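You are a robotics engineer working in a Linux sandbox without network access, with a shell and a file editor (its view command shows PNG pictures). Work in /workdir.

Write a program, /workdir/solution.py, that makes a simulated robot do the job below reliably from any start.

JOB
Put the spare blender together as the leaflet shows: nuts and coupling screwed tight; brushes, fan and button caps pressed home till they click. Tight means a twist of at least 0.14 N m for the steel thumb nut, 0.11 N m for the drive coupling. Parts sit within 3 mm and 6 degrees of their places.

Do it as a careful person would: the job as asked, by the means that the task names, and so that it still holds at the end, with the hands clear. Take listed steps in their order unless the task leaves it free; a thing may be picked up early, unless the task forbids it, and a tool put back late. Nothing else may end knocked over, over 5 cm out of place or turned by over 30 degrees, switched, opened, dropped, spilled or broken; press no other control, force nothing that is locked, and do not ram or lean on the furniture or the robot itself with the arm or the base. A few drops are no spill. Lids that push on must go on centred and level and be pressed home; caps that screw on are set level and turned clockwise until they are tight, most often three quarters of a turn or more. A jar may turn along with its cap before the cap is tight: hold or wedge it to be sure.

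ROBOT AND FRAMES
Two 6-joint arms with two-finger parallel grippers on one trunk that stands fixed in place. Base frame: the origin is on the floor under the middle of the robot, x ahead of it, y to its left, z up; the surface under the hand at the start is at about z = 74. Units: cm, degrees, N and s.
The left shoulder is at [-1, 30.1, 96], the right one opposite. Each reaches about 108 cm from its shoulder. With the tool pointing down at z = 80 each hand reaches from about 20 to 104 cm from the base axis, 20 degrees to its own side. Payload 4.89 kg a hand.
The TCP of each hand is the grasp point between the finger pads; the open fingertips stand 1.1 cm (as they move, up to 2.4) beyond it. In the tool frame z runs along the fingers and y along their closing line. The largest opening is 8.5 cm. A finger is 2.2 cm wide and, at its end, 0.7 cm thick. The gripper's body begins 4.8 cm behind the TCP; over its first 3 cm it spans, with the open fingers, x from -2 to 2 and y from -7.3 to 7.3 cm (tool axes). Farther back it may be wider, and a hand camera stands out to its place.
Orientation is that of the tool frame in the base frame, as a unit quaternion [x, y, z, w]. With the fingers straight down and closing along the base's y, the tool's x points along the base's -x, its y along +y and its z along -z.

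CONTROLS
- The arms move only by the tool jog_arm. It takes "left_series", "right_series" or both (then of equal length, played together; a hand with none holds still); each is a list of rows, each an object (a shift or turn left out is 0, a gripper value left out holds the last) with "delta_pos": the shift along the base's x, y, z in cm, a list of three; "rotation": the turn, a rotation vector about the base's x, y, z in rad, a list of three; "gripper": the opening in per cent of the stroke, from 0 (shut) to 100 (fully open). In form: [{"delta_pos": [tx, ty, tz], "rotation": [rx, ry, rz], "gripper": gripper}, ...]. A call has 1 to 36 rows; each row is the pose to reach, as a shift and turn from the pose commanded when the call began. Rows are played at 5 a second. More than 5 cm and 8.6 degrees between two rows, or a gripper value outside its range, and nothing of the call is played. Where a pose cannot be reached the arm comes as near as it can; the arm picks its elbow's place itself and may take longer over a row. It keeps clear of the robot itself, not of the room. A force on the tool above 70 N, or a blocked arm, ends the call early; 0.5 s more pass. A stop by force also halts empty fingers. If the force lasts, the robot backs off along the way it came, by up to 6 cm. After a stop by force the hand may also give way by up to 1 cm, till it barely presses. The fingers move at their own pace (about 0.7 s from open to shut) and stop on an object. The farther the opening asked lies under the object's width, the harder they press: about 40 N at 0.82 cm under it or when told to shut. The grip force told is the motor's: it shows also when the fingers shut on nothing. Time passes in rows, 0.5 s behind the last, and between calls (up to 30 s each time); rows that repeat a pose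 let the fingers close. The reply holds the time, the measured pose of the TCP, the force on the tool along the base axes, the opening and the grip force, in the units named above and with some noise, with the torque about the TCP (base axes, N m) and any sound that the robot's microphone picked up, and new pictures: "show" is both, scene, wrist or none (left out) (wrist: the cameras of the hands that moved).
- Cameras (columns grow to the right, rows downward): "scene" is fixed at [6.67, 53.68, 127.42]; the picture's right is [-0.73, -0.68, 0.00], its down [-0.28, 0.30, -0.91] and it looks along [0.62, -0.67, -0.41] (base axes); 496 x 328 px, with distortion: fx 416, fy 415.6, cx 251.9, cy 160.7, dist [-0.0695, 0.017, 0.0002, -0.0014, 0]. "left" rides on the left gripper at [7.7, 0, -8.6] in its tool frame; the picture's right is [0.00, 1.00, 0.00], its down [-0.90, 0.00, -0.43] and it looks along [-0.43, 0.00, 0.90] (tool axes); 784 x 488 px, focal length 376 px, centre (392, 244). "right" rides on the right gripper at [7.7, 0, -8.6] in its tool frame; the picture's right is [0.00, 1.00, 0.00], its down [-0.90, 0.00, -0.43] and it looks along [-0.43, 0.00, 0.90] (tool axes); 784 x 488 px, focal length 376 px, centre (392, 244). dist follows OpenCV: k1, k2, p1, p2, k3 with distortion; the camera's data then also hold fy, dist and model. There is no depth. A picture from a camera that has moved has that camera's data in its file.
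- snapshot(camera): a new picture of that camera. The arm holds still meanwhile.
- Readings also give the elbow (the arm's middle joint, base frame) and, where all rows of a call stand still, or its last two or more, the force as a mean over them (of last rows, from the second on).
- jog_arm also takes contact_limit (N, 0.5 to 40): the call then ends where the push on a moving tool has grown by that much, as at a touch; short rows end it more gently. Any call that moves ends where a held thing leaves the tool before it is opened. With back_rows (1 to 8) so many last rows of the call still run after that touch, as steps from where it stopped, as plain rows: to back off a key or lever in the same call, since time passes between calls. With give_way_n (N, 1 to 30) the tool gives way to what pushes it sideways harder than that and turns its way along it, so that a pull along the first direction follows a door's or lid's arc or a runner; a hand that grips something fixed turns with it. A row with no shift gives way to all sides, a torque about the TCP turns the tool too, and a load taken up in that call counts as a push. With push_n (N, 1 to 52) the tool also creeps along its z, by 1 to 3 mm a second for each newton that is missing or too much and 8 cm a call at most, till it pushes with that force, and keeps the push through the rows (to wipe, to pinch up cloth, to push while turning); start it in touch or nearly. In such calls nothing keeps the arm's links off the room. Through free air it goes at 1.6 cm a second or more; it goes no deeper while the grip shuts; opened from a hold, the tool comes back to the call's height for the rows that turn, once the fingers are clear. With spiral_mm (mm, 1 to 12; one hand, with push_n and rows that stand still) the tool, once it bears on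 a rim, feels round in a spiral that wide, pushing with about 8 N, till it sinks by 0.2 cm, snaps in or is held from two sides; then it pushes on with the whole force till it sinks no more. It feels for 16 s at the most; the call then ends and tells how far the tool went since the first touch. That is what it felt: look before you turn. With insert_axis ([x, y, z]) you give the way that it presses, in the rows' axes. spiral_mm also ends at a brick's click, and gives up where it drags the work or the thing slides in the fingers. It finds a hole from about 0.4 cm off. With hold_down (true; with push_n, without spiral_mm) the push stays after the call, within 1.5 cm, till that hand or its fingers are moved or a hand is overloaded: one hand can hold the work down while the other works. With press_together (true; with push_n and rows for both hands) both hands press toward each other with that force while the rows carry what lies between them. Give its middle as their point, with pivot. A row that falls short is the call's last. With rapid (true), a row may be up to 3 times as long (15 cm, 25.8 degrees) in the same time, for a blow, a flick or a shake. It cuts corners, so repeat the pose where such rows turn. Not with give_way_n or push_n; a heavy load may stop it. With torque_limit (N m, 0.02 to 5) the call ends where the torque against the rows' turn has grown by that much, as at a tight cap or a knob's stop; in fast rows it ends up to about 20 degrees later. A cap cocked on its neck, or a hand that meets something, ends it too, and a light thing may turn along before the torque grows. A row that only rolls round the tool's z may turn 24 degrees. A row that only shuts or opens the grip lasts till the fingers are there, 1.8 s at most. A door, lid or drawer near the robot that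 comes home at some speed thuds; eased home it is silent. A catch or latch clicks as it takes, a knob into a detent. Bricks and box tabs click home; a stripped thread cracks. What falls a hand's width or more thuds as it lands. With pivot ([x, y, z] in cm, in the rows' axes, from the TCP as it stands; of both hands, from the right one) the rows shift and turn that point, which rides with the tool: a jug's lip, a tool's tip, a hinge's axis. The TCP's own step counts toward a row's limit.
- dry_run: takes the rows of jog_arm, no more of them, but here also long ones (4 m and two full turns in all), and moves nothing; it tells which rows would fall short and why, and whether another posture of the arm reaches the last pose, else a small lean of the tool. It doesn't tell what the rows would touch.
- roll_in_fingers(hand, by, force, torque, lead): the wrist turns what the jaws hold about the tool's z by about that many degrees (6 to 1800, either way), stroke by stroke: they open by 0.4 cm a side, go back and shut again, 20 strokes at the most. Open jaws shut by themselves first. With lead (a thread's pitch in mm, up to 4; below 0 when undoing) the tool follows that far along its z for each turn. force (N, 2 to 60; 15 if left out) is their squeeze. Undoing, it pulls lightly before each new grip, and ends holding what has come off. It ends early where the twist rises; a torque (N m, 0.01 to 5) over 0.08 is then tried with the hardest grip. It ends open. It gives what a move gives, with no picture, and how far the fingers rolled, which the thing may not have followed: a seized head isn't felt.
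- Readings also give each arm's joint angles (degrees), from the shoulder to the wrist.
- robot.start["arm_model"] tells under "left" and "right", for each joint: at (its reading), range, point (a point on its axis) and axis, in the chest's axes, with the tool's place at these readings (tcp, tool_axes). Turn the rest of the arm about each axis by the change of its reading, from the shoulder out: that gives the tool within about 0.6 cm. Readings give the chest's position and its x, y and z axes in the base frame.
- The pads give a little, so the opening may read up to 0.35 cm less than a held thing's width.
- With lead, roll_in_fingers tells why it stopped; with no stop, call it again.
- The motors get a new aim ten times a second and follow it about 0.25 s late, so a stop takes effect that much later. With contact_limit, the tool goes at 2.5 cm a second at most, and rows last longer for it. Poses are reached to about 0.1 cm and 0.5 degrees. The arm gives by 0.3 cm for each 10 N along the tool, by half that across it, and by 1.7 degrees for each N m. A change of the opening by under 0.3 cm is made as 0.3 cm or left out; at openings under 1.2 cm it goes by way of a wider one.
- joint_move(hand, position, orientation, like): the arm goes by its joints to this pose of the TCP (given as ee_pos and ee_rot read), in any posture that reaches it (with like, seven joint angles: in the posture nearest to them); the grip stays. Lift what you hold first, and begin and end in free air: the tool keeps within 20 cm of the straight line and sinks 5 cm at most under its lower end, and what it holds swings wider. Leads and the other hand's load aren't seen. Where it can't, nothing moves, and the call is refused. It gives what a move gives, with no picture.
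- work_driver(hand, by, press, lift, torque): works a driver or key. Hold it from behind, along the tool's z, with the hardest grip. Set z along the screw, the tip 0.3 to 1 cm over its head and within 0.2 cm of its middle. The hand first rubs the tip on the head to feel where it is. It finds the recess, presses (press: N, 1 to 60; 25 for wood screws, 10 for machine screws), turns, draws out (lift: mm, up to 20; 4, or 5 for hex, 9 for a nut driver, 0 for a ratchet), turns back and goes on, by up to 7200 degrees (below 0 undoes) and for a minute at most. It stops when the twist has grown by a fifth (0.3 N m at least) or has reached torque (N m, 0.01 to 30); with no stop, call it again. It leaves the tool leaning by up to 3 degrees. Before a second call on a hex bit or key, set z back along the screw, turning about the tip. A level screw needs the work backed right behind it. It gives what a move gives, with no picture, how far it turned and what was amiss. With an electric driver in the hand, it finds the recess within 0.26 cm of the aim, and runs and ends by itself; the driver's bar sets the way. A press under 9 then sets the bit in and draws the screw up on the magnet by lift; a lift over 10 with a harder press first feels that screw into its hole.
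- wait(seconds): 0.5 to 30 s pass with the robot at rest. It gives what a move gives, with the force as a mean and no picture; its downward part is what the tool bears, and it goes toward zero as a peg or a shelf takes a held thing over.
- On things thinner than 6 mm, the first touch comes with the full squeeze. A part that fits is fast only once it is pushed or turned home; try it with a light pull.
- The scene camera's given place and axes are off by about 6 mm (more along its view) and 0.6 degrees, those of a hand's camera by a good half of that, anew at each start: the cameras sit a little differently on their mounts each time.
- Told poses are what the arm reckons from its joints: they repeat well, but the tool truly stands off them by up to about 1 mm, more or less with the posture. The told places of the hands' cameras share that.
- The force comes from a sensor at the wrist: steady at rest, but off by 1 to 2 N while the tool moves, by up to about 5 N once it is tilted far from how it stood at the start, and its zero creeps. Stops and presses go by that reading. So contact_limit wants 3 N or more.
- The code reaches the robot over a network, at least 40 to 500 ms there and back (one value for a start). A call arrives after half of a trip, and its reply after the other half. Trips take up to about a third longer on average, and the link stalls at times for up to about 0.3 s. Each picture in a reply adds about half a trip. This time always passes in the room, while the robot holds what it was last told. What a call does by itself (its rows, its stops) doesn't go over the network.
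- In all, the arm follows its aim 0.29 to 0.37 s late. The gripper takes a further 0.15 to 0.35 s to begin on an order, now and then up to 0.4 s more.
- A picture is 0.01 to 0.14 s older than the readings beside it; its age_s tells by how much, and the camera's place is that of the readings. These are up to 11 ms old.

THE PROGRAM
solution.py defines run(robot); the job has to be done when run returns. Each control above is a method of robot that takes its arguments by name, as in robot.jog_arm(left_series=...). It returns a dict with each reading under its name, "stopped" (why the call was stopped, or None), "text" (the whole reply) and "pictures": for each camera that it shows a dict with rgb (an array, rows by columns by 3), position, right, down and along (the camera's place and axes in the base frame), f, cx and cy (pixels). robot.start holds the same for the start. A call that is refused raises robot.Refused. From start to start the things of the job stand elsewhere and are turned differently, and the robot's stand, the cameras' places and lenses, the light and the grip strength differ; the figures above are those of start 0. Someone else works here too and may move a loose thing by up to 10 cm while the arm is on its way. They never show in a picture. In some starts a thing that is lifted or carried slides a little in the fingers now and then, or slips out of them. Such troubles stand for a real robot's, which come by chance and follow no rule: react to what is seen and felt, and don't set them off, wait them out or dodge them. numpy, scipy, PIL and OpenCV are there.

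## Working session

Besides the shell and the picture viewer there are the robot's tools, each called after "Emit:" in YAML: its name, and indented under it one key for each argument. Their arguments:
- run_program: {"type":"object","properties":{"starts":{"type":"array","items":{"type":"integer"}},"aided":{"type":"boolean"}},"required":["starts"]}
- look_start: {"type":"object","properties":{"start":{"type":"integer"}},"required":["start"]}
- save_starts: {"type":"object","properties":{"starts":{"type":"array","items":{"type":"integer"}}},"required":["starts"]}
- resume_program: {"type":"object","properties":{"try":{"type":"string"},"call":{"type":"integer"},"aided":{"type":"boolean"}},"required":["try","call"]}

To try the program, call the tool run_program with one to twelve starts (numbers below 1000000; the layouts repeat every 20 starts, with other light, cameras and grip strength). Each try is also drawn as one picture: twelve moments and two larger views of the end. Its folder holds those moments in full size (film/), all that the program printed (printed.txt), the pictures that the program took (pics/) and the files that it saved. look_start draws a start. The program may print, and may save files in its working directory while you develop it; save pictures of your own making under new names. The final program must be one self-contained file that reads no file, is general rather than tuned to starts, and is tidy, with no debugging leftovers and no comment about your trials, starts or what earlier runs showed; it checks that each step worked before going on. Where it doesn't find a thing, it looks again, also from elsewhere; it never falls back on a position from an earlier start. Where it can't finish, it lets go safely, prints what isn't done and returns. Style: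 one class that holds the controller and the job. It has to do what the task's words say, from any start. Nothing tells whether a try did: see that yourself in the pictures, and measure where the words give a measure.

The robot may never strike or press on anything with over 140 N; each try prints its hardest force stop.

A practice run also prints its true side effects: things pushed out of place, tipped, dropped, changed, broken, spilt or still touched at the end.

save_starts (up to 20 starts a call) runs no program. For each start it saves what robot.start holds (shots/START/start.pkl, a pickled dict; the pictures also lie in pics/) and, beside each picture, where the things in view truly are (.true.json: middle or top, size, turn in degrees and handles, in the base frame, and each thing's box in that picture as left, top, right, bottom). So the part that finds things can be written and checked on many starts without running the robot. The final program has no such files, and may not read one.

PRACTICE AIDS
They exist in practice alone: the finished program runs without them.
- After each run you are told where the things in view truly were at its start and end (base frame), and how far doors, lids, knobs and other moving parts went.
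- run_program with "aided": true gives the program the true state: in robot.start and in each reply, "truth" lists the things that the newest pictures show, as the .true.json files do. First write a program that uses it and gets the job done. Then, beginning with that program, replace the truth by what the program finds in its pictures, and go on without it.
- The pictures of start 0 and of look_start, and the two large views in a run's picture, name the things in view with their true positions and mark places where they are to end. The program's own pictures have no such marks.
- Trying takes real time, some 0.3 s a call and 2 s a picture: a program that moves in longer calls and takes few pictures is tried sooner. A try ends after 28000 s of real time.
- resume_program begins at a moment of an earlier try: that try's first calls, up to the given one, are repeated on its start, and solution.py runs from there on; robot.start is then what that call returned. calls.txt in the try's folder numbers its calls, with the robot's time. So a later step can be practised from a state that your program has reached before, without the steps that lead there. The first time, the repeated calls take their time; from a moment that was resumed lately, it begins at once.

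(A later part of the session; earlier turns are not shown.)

```bash
cd /workdir && cp final/solution.py solution.py && wc -l final/solution.py && awk 'length>124{print FILENAME": "FNR": "length}' final/solution.py; grep -n "def " final/solution.py
```

```text
1864 final/solution.py
41:def frame(position=(0, 0, 0), turn=(0, 0, 0)):
48:def spin(angle):
52:def pointing(position, yaw=0.0, lean=0.0):
56:def shifted(pose, shift):
62:def raised(pose, height):
66:def turned(pose, turn):
70:def levelled(pose, height):
74:def carry(pose, points):
78:def turn_of(matrix):
82:def slab(x, y, half_x, half_y, corner, low, high, paint=None, edges=ALL, hole=False):
86:def disc(x, y, radius, low, high, paint=None, edges=ALL):
90:def bore(x, y, radius, low, high, edges=TOP):
94:def distances(solids, points):
103:def distance(solids, points):
109:def bounds(solids):
115:def cast(solids, pose, origins, ends, margin=0.0):
133:def rim(half_x, half_y, corner, step):
147:def outline(solids, eye, step):
169:def patches(solids, pose, eye, count=16):
230:def reach_of_tips(width):
234:def finger_solids(width):
249:def hand_solids(width):
255:def skin(kind):
263:def corners(solids):
270:def posture(hand, pose):
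298:def hull(arm, tool):
303:def sample(image, pixels):
310:def edge_field(mixed):
317:def shade_of(mixed):
322:def likeness(shades, paints):
327:def stance(kind, tilt):
335:def pinch(point, yaw, lean, width):
342:def short_of(plan, gap):
349:def between(start, goal, step, detour=0):
351:    def split(pose):
362:def route(hand, start, goal, step=4.0):
372:def part(count=1, period=0, width=0.0, low=0.0, holds=((0, 0, None),), squeeze=1.0, tilts=(0,), offsets=(0,)):
399:def step(kind, host, at, entry, caught, short=0.0, tight=False, click=False, twist=0.0, guide=None):
431:def template(kind, tilt):
444:    def __init__(self, robot):
459:    def view_of(self, picture, hand, tool, width):
470:    def camera(self, view):
473:    def project(self, view, points):
477:    def unhidden(self, view, points, bodies):
483:    def contour(self, view, bodies, screens=(), spacing=4.0):
495:    def normals(self, view, points, ways):
500:    def edge_match(self, view, points, ways, field):
505:    def mark_match(self, views, kind, pose, screens):
517:    def shades_at(self, view, points):
520:    def shadow(self, view, solids, pose):
527:    def paint_match(self, views, solids, pose, screens):
537:    def overlap(self, views, kind, pose, screens):
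556:    def nearest_edges(view, pixels, normal, span):
570:    def fit(self, views, bodies, pose, doubt, screens=(), spans=(5, 3, 2, 1.5), axes=np.eye(3), calibrate=False):
607:    def sweep(self, view, bodies, pose, radius, yaws=(0,), screens=()):
622:    def chart(self, views, low, high, floor=TABLE):
651:    def evidence(chart, level, feature):
660:    def spot(self, chart, kind, tilt, count, allowed=True):
688:    def bodies(self, without=None):
691:    def add(self, kind, pose):
696:    def examine(self, views, kind, pose, radius, screens=(), depth=0.03, askew=False):
713:    def examine_askew(self, views, kind, seen, screens):
725:    def examine_anyhow(self, views, kind, point, screens):
741:    def clearance(kind, pose, screens):
747:    def resting(self, kind, pose, screens):
751:    def rate(self, views, kind, seen, screens):
760:    def best_views(self, views, kind, pose, screens, count=2):
767:    def other_stances(kind, pose):
781:    def recognise(self, views, kind, seen, screens, bias=1.0):
787:    def room_on(self, chart, without=None):
795:    def beside_others(self, chart, kind, host=None):
799:    def seek(self, views, chart, kind, tilts, count, allowed):
810:    def apart(self, kind, pose):
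816:    def gauge_wood(self, views):
823:    def table_on(chart):
830:    def find_bounds(self, chart, bare):
843:    def on_table(self, chart):
849:    def may_lie(self, chart, host):
857:    def find_plate(self, views, chart):
869:    def find_holder(self, views, board):
882:    def find_parts(self, views, chart):
898:    def call(self, name, **arguments):
908:    def tool(self, hand):
913:    def width(self, hand):
916:    def load_of(self, hand):
919:    def look(self, hand):
926:    def jog(self, hand, shifts, turns=None, opening=None, **options):
934:    def follow(self, hand, path, opening=None, **options):
944:    def glide(self, hand, goal, opening=None, step=4.0, **options):
947:    def nudge(self, hand, shift, step=1.0, **options):
952:    def settle(self, hand, goal):
960:    def grip(self, hand, opening):
963:    def elbow_room(self, hand, tool):
971:    def gaps(self, hand, tool, width, skip=None, load=None):
1004:    def strain(self, hand, tool, width, skip=None):
1015:    def overpass(self, hand, stops, width):
1019:        def room(pose):
1037:    def travel(self, hand, goal, opening=None):
1049:    def berth(self, hand):
1052:    def park(self, hand):
1059:    def edge_grasps(pose, leans):
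1072:    def grasps(self, kind, pose, leans):
1104:    def makeshift_grasps(kind, pose):
1121:    def best_goal(self, hand, thing, hold, width, goals, cache=None):
1133:    def plan(self, thing, pose, goals, leans, hands):
1155:    def open_spots(self, thing):
1170:    def resting_places(self, thing, tilt):
1187:    def fits_in(self, thing, pose):
1192:    def room_at(self, spots, *without):
1197:    def rescue(self, thing):
1207:    def board_move(self, board, goals):
1220:    def next_move(self, thing, goals):
1255:    def scan(self, hand, stops):
1265:    def scan_table(self):
1276:    def align(self, views, doubt):
1285:        def assume(values):
1289:        def misfit(values):
1297:    def calibrate(self):
1312:    def survey(self):
1327:    def look_around(self, point):
1342:    def search_on(self, views, thing, host, wide):
1361:    def paint_spots(self, views, kind, around):
1377:    def search_askew(self, views, kind, around):
1390:    def search(self, thing):
1416:    def search_assembly(self):
1432:    def side_view(self, hand, tool, width, point):
1445:    def sight(self, plan):
1477:    def take(self, plan):
1509:    def give_up_place(self, thing):
1515:    def relieve(self, giver):
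1524:    def hand_over(self, board, goals):
1539:    def lift(self, height):
1550:    def gripping(self):
1555:    def check_grip(self):
1559:    def measure_hold(self, view, doubt, starts=((0, 0, 0),)):
1572:    def measure_slide(self, view):
1577:    def check_hold(self, view):
1595:    def assembly(self):
1598:    def locate(self, views, host):
1618:    def aim(self, plan, host, entry, guide=None):
1638:    def release(self):
1645:    def height(self, goal):
1650:    def sink(self, goal, beyond):
1659:    def lower(self, goal, entry, beyond):
1665:    def spiral(self):
1668:    def feel(self, step, goal):
1677:    def press(self, forces):
1685:    def tamp(self, step):
1692:    def screw(self, step):
1707:    def find(self, kind):
1710:    def stand_up(self, plan):
1724:    def set_down(self, plan):
1733:    def fetch(self, step):
1762:    def confirm(self, thing, seat, fast):
1782:    def enter(self, step, goal):
1791:    def insert(self, step, plan):
1808:    def recover(self):
1827:    def complete(self, step):
1836:    def withdraw(self):
1844:    def let_go(self):
1849:    def run(self):
1863:def run(robot):
```

```bash
cd /workdir && sed -n 1,445p final/solution.py
```

```text
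"""Puts the spare blender together.

The hand cameras find the parts by laying the edges of simple solid models on their pictures. Each part is then
taken, carried over its seat, felt into it, pressed or screwed home and checked. Units: cm, degrees, N and s.
"""
from functools import lru_cache
from itertools import islice, product
from types import SimpleNamespace as Record

import cv2
import numpy as np
from numpy.linalg import inv as inverse, norm
from scipy.ndimage import gaussian_filter
from scipy.optimize import least_squares
from scipy.spatial import cKDTree
from scipy.spatial.transform import Rotation

TABLE = 74.0
PAIR = (-1, 1)
HANDS = ('right', 'left')
OTHER = dict(zip(HANDS, HANDS[::-1]))
MISHAPS = RuntimeError, ValueError, IndexError
TOP, FOOT, SIDES = 1, 2, 4
ALL = TOP | FOOT | SIDES
MIX = np.array([[0.4, 0.9, 0.3], [0.45, -0.9, 0.5], [0.15, 0, -0.8]], np.float32)
UNMIX = inverse(MIX)

# Log brightness, red over green and green over blue, all against the table's wood; then their tolerances.
PAINTS = {
    'wood': (0.0, 0.0, 0.0, 0.7, 0.07, 0.09), 'orange': (-0.25, 0.44, 0.36, 0.5, 0.16, 0.22),
    'white': (0.45, -0.17, -0.26, 0.3, 0.08, 0.12), 'cream': (0.3, -0.14, -0.19, 0.45, 0.07, 0.1),
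    'steel': (-0.05, -0.18, -0.32, 0.4, 0.08, 0.12), 'grey': (-0.6, -0.21, -0.36, 0.4, 0.08, 0.12),
    'black': (-1.1, -0.17, -0.32, 0.45, 0.1, 0.15), 'brass': (-0.4, 0.05, 0.65, 0.55, 0.12, 0.3),
    'lacquer': (-0.9, -0.8, 0.08, 0.6, 0.35, 0.25), 'navy': (-0.6, -0.4, -0.95, 0.6, 0.25, 0.35),
    'green': (-0.35, -0.72, 0.3, 0.5, 0.25, 0.22), 'blue': (-0.4, -0.8, -0.8, 0.5, 0.3, 0.25),
    'yellow': (-0.05, -0.02, 0.85, 0.5, 0.12, 0.3), 'red': (-0.45, 0.85, -0.38, 0.5, 0.3, 0.22),
    'nylon': (-0.15, -0.18, -0.28, 0.55, 0.06, 0.08),
}


def frame(position=(0, 0, 0), turn=(0, 0, 0)):
    pose = np.eye(4)
    pose[:3, :3] = Rotation.from_rotvec(np.radians(turn)).as_matrix()
    pose[:3, 3] = position
    return pose


def spin(angle):
    return frame(turn=(0, 0, angle))


def pointing(position, yaw=0.0, lean=0.0):
    return frame(position, (0, 0, yaw)) @ frame(turn=(0, 180 + lean, 0))


def shifted(pose, shift):
    pose = pose.copy()
    pose[:3, 3] += shift
    return pose


def raised(pose, height):
    return shifted(pose, (0, 0, height))


def turned(pose, turn):
    return frame(pose[:3, 3], turn) @ shifted(pose, -pose[:3, 3])


def levelled(pose, height):
    return frame((*pose[:2, 3], height), (0, 0, np.degrees(np.arctan2(pose[1, 0], pose[0, 0]))))


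def carry(pose, points):
    return np.asarray(points) @ pose[:3, :3].T + pose[:3, 3]


def turn_of(matrix):
    return np.degrees(Rotation.from_matrix(matrix[:3, :3]).as_rotvec())


def slab(x, y, half_x, half_y, corner, low, high, paint=None, edges=ALL, hole=False):
    return x, y, half_x, half_y, corner, low, high, edges, hole, list(PAINTS).index(paint) if paint else -1


def disc(x, y, radius, low, high, paint=None, edges=ALL):
    return slab(x, y, radius, radius, radius, low, high, paint, edges)


def bore(x, y, radius, low, high, edges=TOP):
    return slab(x, y, radius, radius, radius, low, high, None, edges, True)


def distances(solids, points):
    points = points[..., None, :]
    gap_x = np.abs(points[..., 0] - solids[:, 0]) - solids[:, 2] + solids[:, 4]
    gap_y = np.abs(points[..., 1] - solids[:, 1]) - solids[:, 3] + solids[:, 4]
    flat = np.hypot(gap_x.clip(0), gap_y.clip(0)) + np.maximum(gap_x, gap_y).clip(None, 0) - solids[:, 4]
    tall = np.maximum(solids[:, 5] - points[..., 2], points[..., 2] - solids[:, 6]) - 0.1 * solids[:, 8]
    return np.hypot(flat.clip(0), tall.clip(0)) + np.maximum(flat, tall).clip(None, 0)


def distance(solids, points):
    each, holes = distances(solids, points), solids[:, 8] > 0
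    nearest = each[..., ~holes].min(-1)
    return np.maximum(nearest, -each[..., holes].min(-1)) if holes.any() else nearest


def bounds(solids):
    middle = np.array([0, 0, (solids[:, 5].min() + solids[:, 6].max()) / 2])
    across = (norm(np.abs(solids[:, :2]) + solids[:, 2:4] - solids[:, 4:5], axis=1) + solids[:, 4]).max()
    return middle, across, np.hypot(across, np.ptp(solids[:, 5:7]) / 2)


def cast(solids, pose, origins, ends, margin=0.0):
    """The way that each ray goes till it enters the solids; infinite where it misses them."""
    origins, ends = np.broadcast_arrays(carry(inverse(pose), origins), carry(inverse(pose), ends))
    lengths = norm(ends - origins, axis=1)
    ways = (ends - origins) / lengths[:, None]
    middle, _, size = bounds(solids)
    along = ((middle - origins) * ways).sum(1)
    live = np.flatnonzero((((middle - origins) ** 2).sum(1) - along ** 2 < size ** 2) & (along > -size))
    gone, limit = np.maximum(along - size, 0.07), np.minimum(along + size, lengths - margin)
    hits = np.full(len(origins), np.inf)
    while len(live):
        gap = distance(solids, origins[live] + ways[live] * gone[live, None])
        hits[live[gap < -0.02]] = gone[live[gap < -0.02]]
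        gone[live] += np.maximum(gap, 0.05 + 0.02 * np.minimum(gone[live], 3))
        live = live[(gap >= -0.02) & (gone[live] < limit[live])]
    return hits


def rim(half_x, half_y, corner, step):
    pieces = []
    for quarter in range(4):
        a, b = (half_y, half_x) if quarter % 2 else (half_x, half_y)
        count = int(round(2 * (b - corner) / step))
        along = ((np.arange(count) + 0.5) / max(count, 1) * 2 - 1) * (b - corner)
        line = np.array([a + 1j * along, np.full(count, 1j)])
        count = max(int(round(np.pi / 2 * corner / step)), 3 * (corner == a))
        arc = np.exp(0.5j * np.pi * (np.arange(count) + 0.5) / max(count, 1))
        bend = np.array([complex(a - corner, b - corner) + corner * arc, 1j * arc])
        pieces.append(np.hstack([line, bend]) * 1j ** quarter)
    return np.hstack(pieces)


def outline(solids, eye, step):
    """Points on the edges that may show from the eye, and the edges' directions."""
    rows = [np.zeros((0, 6))]
    for x, y, half_x, half_y, corner, low, high, edges, _, _ in solids[solids[:, 7] > 0]:
        at, way = rim(half_x, half_y, corner, step)
        for flag, z in ((TOP, high), (FOOT, low)):
            if int(edges) & flag:
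                rows.append(np.c_[x + at.real, y + at.imag, np.full(len(at), z), way.real, way.imag, 0 * at.real])
        toward = complex(eye[0] - x, eye[1] - y)
        if int(edges) & SIDES and corner == half_x == half_y and abs(toward) > corner:
            sides = [corner * np.exp(1j * (np.angle(toward) + j * np.arccos(corner / abs(toward)))) for j in PAIR]
        elif int(edges) & SIDES and corner == 0:
            sides = [complex(i * half_x, j * half_y) for i, j in product(PAIR, PAIR)]
        else:
            sides = []
        for side in sides:
            heights = np.arange(low + step / 2, high, step)
            rows.append(np.outer(heights, (0, 0, 1, 0, 0, 0)) + (x + side.real, y + side.imag, 0, 0, 0, 1))
    rows = np.vstack(rows)
    return rows[:, :3], rows[:, 3:]


def patches(solids, pose, eye, count=16):
    """Points of the painted surfaces that face the eye, and the numbers of their paints."""
    middle, _, size = bounds(solids)
    middle = carry(pose, middle)
    across = np.linalg.svd((middle - eye)[None])[2][1:]
    line = np.linspace(-size, size, count)
    ends = 2 * (middle + np.array(list(product(line, line))) @ across) - eye
    hits = cast(solids, pose, eye[None], ends)
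    ways = (ends - eye)[np.isfinite(hits)]
    points = eye + ways * (hits[np.isfinite(hits)] / norm(ways, axis=1))[:, None]
    filled = solids[solids[:, 8] == 0]
    paints = filled[distances(filled, carry(inverse(pose), points)).argmin(1), 9].astype(int)
    return points[paints >= 0], paints[paints >= 0]


STUDS = [(2.2 + 2.7 * i, 2.7 * j) for i in PAIR for j in PAIR]
RODS = [(-2.6, 5.5 * j) for j in PAIR]
BUTTONS = {'green': (-5.8, 4.8), 'blue': (-5.8, 1.6), 'yellow': (-5.8, -1.6), 'red': (-5.8, -4.8)}
SHAPES = {name: np.array(solids, float) for name, solids in {
    'plate': [slab(0, 0, 8.3, 7, 1.45, 0, 1.53, 'grey', TOP), disc(-5.7, -4.5, 1.07, 1.53, 2.75, 'black'),
              bore(-5.7, -4.5, 0.85, 1.63, 2.75, 0), slab(-5.5, 1.6, 0.67, 3.47, 0.1, 1.53, 2.96, 'black')]
             + [slab(7.55 * j, 0, 0.3, 1, 0, 1.53, 2.3, None, 0) for j in PAIR]
             + [slab(0, 6.25 * j, 1, 0.3, 0, 1.53, 2.3, None, 0) for j in PAIR]
             + [disc(x, y, 0.25, 1.53, 4.15, None, 0) for x, y in STUDS]
             + [disc(x, y, 0.26, 1.53, 11.1, None, SIDES) for x, y in RODS]
             + [disc(x, y, 0.3, 11.1, 12.88, None, SIDES) for x, y in RODS]
             + [disc(x, y, 0.19, 12.8, 13.0, None, TOP) for x, y in RODS],
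    'block': [slab(0, 0, 1.4, 4.18, 0.3, 0, 1.93, 'grey', TOP)] + [bore(0, 2.4 * j, 0.33, 0.2, 1.93) for j in PAIR],
    'holder': [slab(0, 0, 2.0, 3.98, 0.4, 0, 1.3, 'grey', TOP), slab(0, 0, 0.145, 3.07, 0, 0.2, 1.3, None, TOP, True)],
    'mount': [disc(0, 0, 0.79, 0, 1.38, 'orange'), bore(0, 0, 0.32, 0, 1.38, TOP | FOOT)],
    'motor': [slab(0, 0, 3.48, 4.19, 0.55, 0, 0.4, 'grey', TOP), disc(0, 0, 2.2, 0.4, 5.1, 'steel', TOP),
              disc(0, 0, 2.56, 1.4, 4.1), disc(0, 0, 1.89, 5.1, 5.5, 'steel', TOP),
              disc(0, 0, 0.39, 5.5, 10.25, None, TOP | SIDES)]
             + [bore(2.7 * i, 2.7 * j, 0.36, 0, 0.4) for i in PAIR for j in PAIR]
             + [disc(0, 3.35 * j, 0.75, 0.4, 3.78, 'black') for j in PAIR]
             + [bore(0, 3.35 * j, 0.33, 2, 3.78) for j in PAIR],
    'brush': [disc(0, 0, 0.31, 0.1, 1.5, 'black', FOOT | SIDES), disc(0, 0, 0.68, 1.5, 2.88, 'brass')],
    'fan': [disc(0, 0, 2.7, 0, 0.15, 'nylon', TOP | FOOT), disc(0, 0, 2.4, 0.15, 1.2, 'nylon', 0),
            disc(0, 0, 0.8, 0, 1.35, 'nylon', TOP), bore(0, 0, 0.41, 0, 1.35, TOP | FOOT)],
    'capacitor': [disc(0, 0, 0.79, 0, 3.0, 'navy', FOOT | SIDES), disc(0, 0, 0.77, 3.0, 3.17, 'steel', TOP)],
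    'board': [slab(0, 0, 0.1, 3, 0, 0, 5.5, 'lacquer'), slab(-0.6, 1.58, 0.5, 0.8, 0, 2.0, 3.2, 'black'),
              slab(-0.2, -1.22, 0.1, 0.87, 0, 2.2, 2.9, 'black', 0)],
    'housing': [slab(0, 0, 8.3, 7, 1.45, 0, 9.2, 'cream'), slab(0, 0, 7.92, 6.62, 1.07, 0, 9.2, None, TOP | FOOT, True)],
    'deck': [slab(0, 0, 8.3, 7, 1.45, 0, 0.55, 'grey', TOP), disc(2.2, 0, 4.4, 0.55, 2.15, 'grey', TOP),
             bore(2.2, 0, 4.0, 0.65, 2.15), bore(2.2, 0, 0.55, 0, 0.55)]
            + [bore(x, y, 0.34, 0, 0.55) for x, y in RODS]
            + [disc(x, y, 0.87, 0.45, 0.6, None, TOP) for x, y in BUTTONS.values()]
            + [disc(x, y, 0.28, 0.55, 1.3, None, 0) for x, y in BUTTONS.values()],
    'nut': [disc(0, 0, 0.74, 0, 0.6, 'steel'), disc(0, 0, 1.03, 0.6, 1.98, 'steel'),
            bore(0, 0, 0.3, 0, 1.98), bore(0, 0, 0.34, 0, 0.4, FOOT)],
    'seal': [disc(0, 0, 1.3, 0, 0.88, 'white'), bore(0, 0, 0.42, 0, 0.88, TOP | FOOT)],
    'coupling': [disc(0, 0, 1.49, 0, 1.37, 'black'), disc(0, 0, 0.05, 1.37, 2.0, None, 0), bore(0, 0, 0.42, 0, 0.9, FOOT)],
    **{colour: [disc(0, 0, 1.02, 0, 1.15, colour), disc(0, 0, 0.86, 1.15, 1.3, colour, TOP), bore(0, 0, 0.33, 0, 0.7, FOOT)]
       for colour in BUTTONS},
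    'vents': [slab(0, 0, 8.3, 7, 1.45, 0, 9.2)]
             + [slab(0, 7 * j, 3, 0.02, 0, z, z, None, TOP, True) for j in PAIR for z in np.linspace(2, 3.8, 7)],
    'shaft': [disc(0, 0, 0.25, -0.1, 0, None, TOP), disc(0, 0, 0.41, -1.0, -0.3, None, TOP)],
    'rod': [disc(0, 0, 0.18, -0.1, 0, None, TOP), disc(0, 0, 0.33, -1.3, -0.15, None, TOP | SIDES)],
}.items()}


def reach_of_tips(width):
    return 2.43 - 0.0235 * (width - 1) ** 2


def finger_solids(width):
    tip, swing = reach_of_tips(width), np.arccos((width / 2 - 0.57) / 5.75) - 1.0
    knuckle = np.array([3.06 + 3.17 * np.cos(swing), 3.17 * np.sin(swing) - 8.35])
    link = np.linspace((width / 2 + 2.55, tip - 5.1), knuckle, 4)
    solids = []
    for j in PAIR:
        solids += [slab(0, j * (width / 2 + 0.37), 1.12, 0.37, 0, tip - 3.9, tip + 0.03),
                   slab(0, j * (width / 2 + 1.0), 0.85, 0.35, 0, tip - 3.9, tip - 0.6),
                   slab(0, j * (width / 2 + 1.7), 1.6, 1.65, 0, tip - 6.0, tip - 3.8),
                   slab(0, j * (width / 4 + 1.2), 2.0, 0.9 + width / 4 * 0.5, 0, -8.0, tip - 4.0)]
        for (near, low), (far, high) in zip(link, link[1:]):
            solids.append(slab(0, j * (max(near, far) - 0.6), 1.6, 1.4, 0, high - 0.8, low))
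    return np.array(solids, float)


def hand_solids(width):
    return np.vstack([finger_solids(width), slab(0, 0, 2, 4.5, 0, -8, -4.8), slab(0, 0, 3.1, 4.3, 1, -10, -7.8),
                      disc(0, 0, 4, -20, -10), slab(-4.3, 0, 1.3, 1.8, 0, -12, -8.2), slab(6.6, 0, 3.5, 1.6, 0, -12, -8.1)])


@lru_cache(None)
def skin(kind):
    points = []
    for x, y, half_x, half_y, corner, low, high, *_ in SHAPES[kind]:
        at = rim(half_x, half_y, corner, 0.3 + 0.025 * half_x)[0] + complex(x, y)
        points += [np.c_[at.real, at.imag, np.full(len(at), z)] for z in np.linspace(high, low, int(high - low) + 2)]
    return np.vstack(points)


def corners(solids):
    signs = np.array(list(product(PAIR, PAIR, PAIR)))
    middles = np.c_[solids[:, :2], solids[:, 5:7].mean(1)]
    halves = np.c_[solids[:, 2:4], np.ptp(solids[:, 5:7], axis=1) / 2]
    return middles[:, None] + halves[:, None] * signs


def posture(hand, pose):
    """The arm's posture for a pose of its tool, with balls that cover its links; None if out of reach."""
    mirror = np.array([1, 1 if hand == 'right' else -1, 1.0])
    base, up = np.array([6, -42, 96.0]), np.array([0, 0, 1.0])
    tool_x, tool_z = pose[:3, 0] * mirror, pose[:3, 2] * mirror
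    wrist = pose[:3, 3] * mirror - base - 24.2 * tool_z
    if norm(wrist[:2]) < 25:
        return None
    swing = np.arctan2(wrist[1], wrist[0]) - np.arcsin(13.4 / norm(wrist[:2]))
    out, side = np.array([np.cos(swing), np.sin(swing), 0]), np.array([-np.sin(swing), np.cos(swing), 0])
    pitch = np.arctan2(-tool_z @ out, -tool_z[2])
    link = out * np.cos(pitch) - up * np.sin(pitch)
    end = wrist - 10 * link - 12.7 * side
    bend = ((end @ out) ** 2 + end[2] ** 2 - 42.5 ** 2 - 39.2 ** 2) / (2 * 42.5 * 39.2)
    if abs(bend) >= 1:
        return None
    bend = np.arccos(bend)
    lift = np.arctan2(end @ out, end[2]) - np.arctan2(39.2 * np.sin(bend), 42.5 + 39.2 * np.cos(bend))
    roll = np.arctan2(-tool_x @ np.cross(tool_z, link), -tool_x @ link)
    elbow = 42.5 * (out * np.sin(lift) + up * np.cos(lift)) + 0.7 * side
    balls = [(elbow + side, 6.0), ((elbow + 2 * end) / 3, 6.0), ((elbow + 6 * end) / 7, 6.0), (end, 6.1),
             (end + 6 * side, 4.3), (wrist - 11.8 * link, 4.3), (wrist - 5 * link, 4.3),
             (wrist - 1.8 * tool_z, 4.3), (wrist + 5 * tool_z, 4.0)]
    balls += [(13.4 * side + share * elbow, 6.0) for share in (0, 0.3, 0.6)]
    return Record(bend=np.degrees(bend), roll=np.degrees(roll), skew=np.degrees(np.arcsin(tool_z @ side)),
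                  balls=np.array([[*((centre + base) * mirror), radius] for centre, radius in balls]))


def hull(arm, tool):
    """Balls that cover an arm with its hand."""
    return np.vstack([arm.balls, np.c_[carry(tool, [(0, 0, -2), (0, 0, -10), (7, 0, -10)]), (5, 5, 4)]])


def sample(image, pixels):
    flat = pixels.reshape(-1, 2).astype(np.float32)
    flat = np.vstack([flat, np.zeros((-len(flat) % 1024 or 1024, 2), np.float32)]).reshape(-1, 1024, 2)
    values = cv2.remap(image, flat, None, cv2.INTER_LINEAR)
    return values.reshape(-1, *image.shape[2:])[:pixels.size // 2].reshape(*pixels.shape[:-1], *image.shape[2:])


def edge_field(mixed):
    """Per pixel the doubled angle of the gradient, as a vector that nears length 1 on a clear edge."""
    dx, dy = (cv2.Sobel(mixed, cv2.CV_32F, *order) / 8 for order in ((1, 0), (0, 1)))
    xx, xy, yy = (cv2.transform(a * b, np.ones((1, 3), np.float32)) for a, b in ((dx, dx), (dx, dy), (dy, dy)))
    return np.dstack([xx - yy, 2 * xy]) / (xx + yy + (0.03 * (mixed[..., 0] + 25)) ** 2)[..., None]


def shade_of(mixed):
    """Log brightness, red over green and green over blue."""
    return np.log((mixed @ UNMIX).clip(0) + 8) @ np.array([[1 / 3, 1, 0], [1 / 3, -1, 1], [1 / 3, 0, -1]], np.float32)


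def likeness(shades, paints):
    table = np.array(list(PAINTS.values()), np.float32)[paints]
    return np.exp(-0.5 * (((shades - table[..., :3]) / table[..., 3:]) ** 2).sum(-1))


def stance(kind, tilt):
    """The pose of a thing that rests at the origin, tipped over by a multiple of 90 degrees."""
    if kind == 'board' and not tilt:
        return frame((0, 0, 0.2), (0, -3.5, 0))
    pose = frame(turn=(tilt, 0, 0) if (kind, tilt) == ('housing', 90) else (0, tilt, 0)) @ frame(-bounds(SHAPES[kind])[0])
    return raised(pose, -carry(pose, corners(SHAPES[kind]))[..., 2].min())


def pinch(point, yaw, lean, width):
    """The tool pose that brings the lowest corners of pads, this far apart, down to the point."""
    aside = np.clip(lean / 45, -1, 1) * 1.1
    pose = pointing(point, yaw, lean) @ frame((aside, 0, -reach_of_tips(width)))
    return raised(pose, (1.1 - abs(aside)) * np.sin(np.radians(abs(lean))))


def short_of(plan, gap):
    """The tool's pose a little before a planned grasp: over it, or off the open end of a bulky thing."""
    pose = plan.thing.pose
    back = -np.sign(plan.hold[2, 2]) * pose[:3, 2] if plan.thing.kind in BULKY else np.array([0, 0, 1])
    return shifted(pose @ inverse(plan.hold), gap * back)


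def between(start, goal, step, detour=0):
    """Tool poses on the way from one to the other, with lean and yaw changing evenly."""
    def split(pose):
        axis = np.cross((0, 0, -1), pose[:3, 2])
        lean = axis / (norm(axis) + 1e-9) * np.degrees(np.arctan2(norm(axis), -pose[2, 2]))
        level = frame(turn=-lean) @ pose
        return np.r_[pose[:3, 3], lean, np.degrees(np.arctan2(-level[1, 0], -level[0, 0]))]
    a, b = split(start), split(goal)
    b[6] = a[6] + (b[6] - a[6] + 180) % 360 - 180 + 360 * detour
    count = int(max(norm(b[:3] - a[:3]) / step, (norm(b[3:6] - a[3:6]) + abs(b[6] - a[6])) / 8)) + 1
    return [frame(c[:3], c[3:6]) @ pointing((0, 0, 0), c[6]) for c in np.linspace(a, b, count + 1)[1:]]


def route(hand, start, goal, step=4.0):
    """The way between two tool poses on which the wrist stays within half a turn of its middle."""
    for detour in (0, 1, -1):
        path = between(start, goal, step, detour)
        rolls = [arm.roll for arm in (posture(hand, pose) for pose in [start] + path) if arm]
        if np.abs(np.diff(rolls)).max(initial=0) < 90:
            return path
    return between(start, goal, step)


def part(count=1, period=0, width=0.0, low=0.0, holds=((0, 0, None),), squeeze=1.0, tilts=(0,), offsets=(0,)):
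    """Number, the turn after which it looks the same (0: any), and where and how hard the fingers take it."""
    return Record(count=count, period=period, width=width, low=low, holds=holds, squeeze=squeeze, tilts=tilts,
                  offsets=offsets)


KINDS = {
    'deck': part(1, 360, 0.55, 0.8, [(2.2 + 4.15 * np.cos(np.radians(a)), 4.15 * np.sin(np.radians(a)), a + 90)
                                     for a in range(105, 256, 15)]),
    'plate': part(1, 360),
    'housing': part(1, 180, 0.38, 6.7, [(8.11 * j, y, 90) for j in PAIR for y in (-3, 0, 3)]
                    + [(x, 6.81 * j, 0) for j in PAIR for x in (-4, -2, 0, 2, 4)], tilts=(0, 90, 270)),
    'motor': part(1, 180, 5.1, 3.9, [(0, 0, yaw) for yaw in range(30, 151, 15)]),
    'block': part(1, 180),
    'board': part(1, 360, 0.2, 3.6, [(0, 0, 90)], tilts=(0, 90, 270)),
    'holder': part(1, 180),
    'fan': part(width=5.4, low=0.15, tilts=(0, 90, 180)),
    'coupling': part(width=2.98, low=0.25, tilts=(0, 90, 180)),
    'seal': part(width=2.6, low=0.15, squeeze=0.8, tilts=(0, 90)),
    **{colour: part(width=2.04, low=0.25, tilts=(0, 90, 180)) for colour in BUTTONS},
    'mount': part(4, width=1.58, low=0.4, squeeze=0.5, tilts=(0, 90)),
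    'nut': part(2, width=2.08, low=0.6, tilts=(0, 90, 180)),
    'capacitor': part(width=1.58, low=1.7, squeeze=0.6, tilts=(0, 90, 180)),
    'brush': part(2, width=1.36, low=2.0, tilts=(0, 90, 180), offsets=(0, -0.45, 0.45)),
}


def step(kind, host, at, entry, caught, short=0.0, tight=False, click=False, twist=0.0, guide=None):
    """A part's seat on its host; how far above that it first touches, how far above it its guide has surely caught it,
    and how far above it the fingers let go; how it is made fast, and what it goes onto."""
    return Record(kind=kind, host=host, seat=frame(at), entry=entry - short, caught=caught - short, short=short,
                  tight=tight or click, click=click, twist=twist, guide=guide)


STEPS = [
    *(step('mount', 'plate', (x, y, 1.53), 2.62, 2.0, short=0.8) for x, y in STUDS),
    step('motor', 'plate', (2.2, 0, 2.98), 1.2, 0.5),
    *(step('brush', 'motor', (0, 3.35 * j, 2.26), 1.4, 0.95, click=True) for j in PAIR),
    step('fan', 'motor', (0, 0, 5.5), 4.85, 1.0, click=True, guide='shaft'),
    step('capacitor', 'plate', (-5.7, -4.5, 1.6), 1.15, 0.45),
    step('board', 'plate', (-5.5, 1.6, 1.7), 1.25, 0.6),
    step('housing', 'plate', (0, 0, 1.6), 11.6, 0.45),
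    step('deck', 'plate', (0, 0, 10.78), 2.6, 0.45),
    *(step('nut', 'deck', (x, y, 0.65), 1.42, 1.05, twist=0.14, guide='rod') for x, y in RODS),
    step('seal', 'deck', (2.2, 0, 0.54), 2.04, 1.76, tight=True, guide='shaft'),
    step('coupling', 'seal', (0, 0, 0.9), 1.14, 0.85, twist=0.11),
    *(step(colour, 'deck', (x, y, 0.73), 0.7, 0.32, click=True) for colour, (x, y) in BUTTONS.items()),
]
BULKY = ('motor', 'housing', 'deck')
STANDS = {'brush': 'block', 'board': 'holder'}
HANDOVER = frame((62, 0, 101), (0, 0, -45)) @ frame(turn=(12, 0, 0))
MOUNT_DOUBT = [0.4] * 6
LEANS = (0, -15, 15, -30, 30, -45, 45)
AREA = (18, -75), (112, 40)
CELL = 0.25
LEVELS = np.array([0.2, 0.7, 1.3, 2.0, 3.2, 5.3, 9.2, 15.5])


@lru_cache(None)
def template(kind, tilt):
    """Edge points with their directions, and surface points with their paints, as seen from above."""
    solids, pose = SHAPES[kind], stance(kind, tilt)
    eye, size = np.array([0.01, 0.0, 500.0]), bounds(solids)[1]
    points, ways = outline(solids, carry(inverse(pose), eye), 0.2 + 0.07 * size)
    points, ways = carry(pose, points), ways @ pose[:3, :3].T
    keep = (np.abs(ways[:, 2]) < 0.7) & np.isinf(cast(solids, pose, points, eye[None]))
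    spots, paints = patches(solids, pose, eye, 40)
    some = np.random.default_rng(0).permutation(len(spots))[:40]
    return points[keep], np.arctan2(ways[keep, 1], ways[keep, 0]), spots[some], paints[some]


class Job:
    def __init__(self, robot):
        self.robot = robot
```

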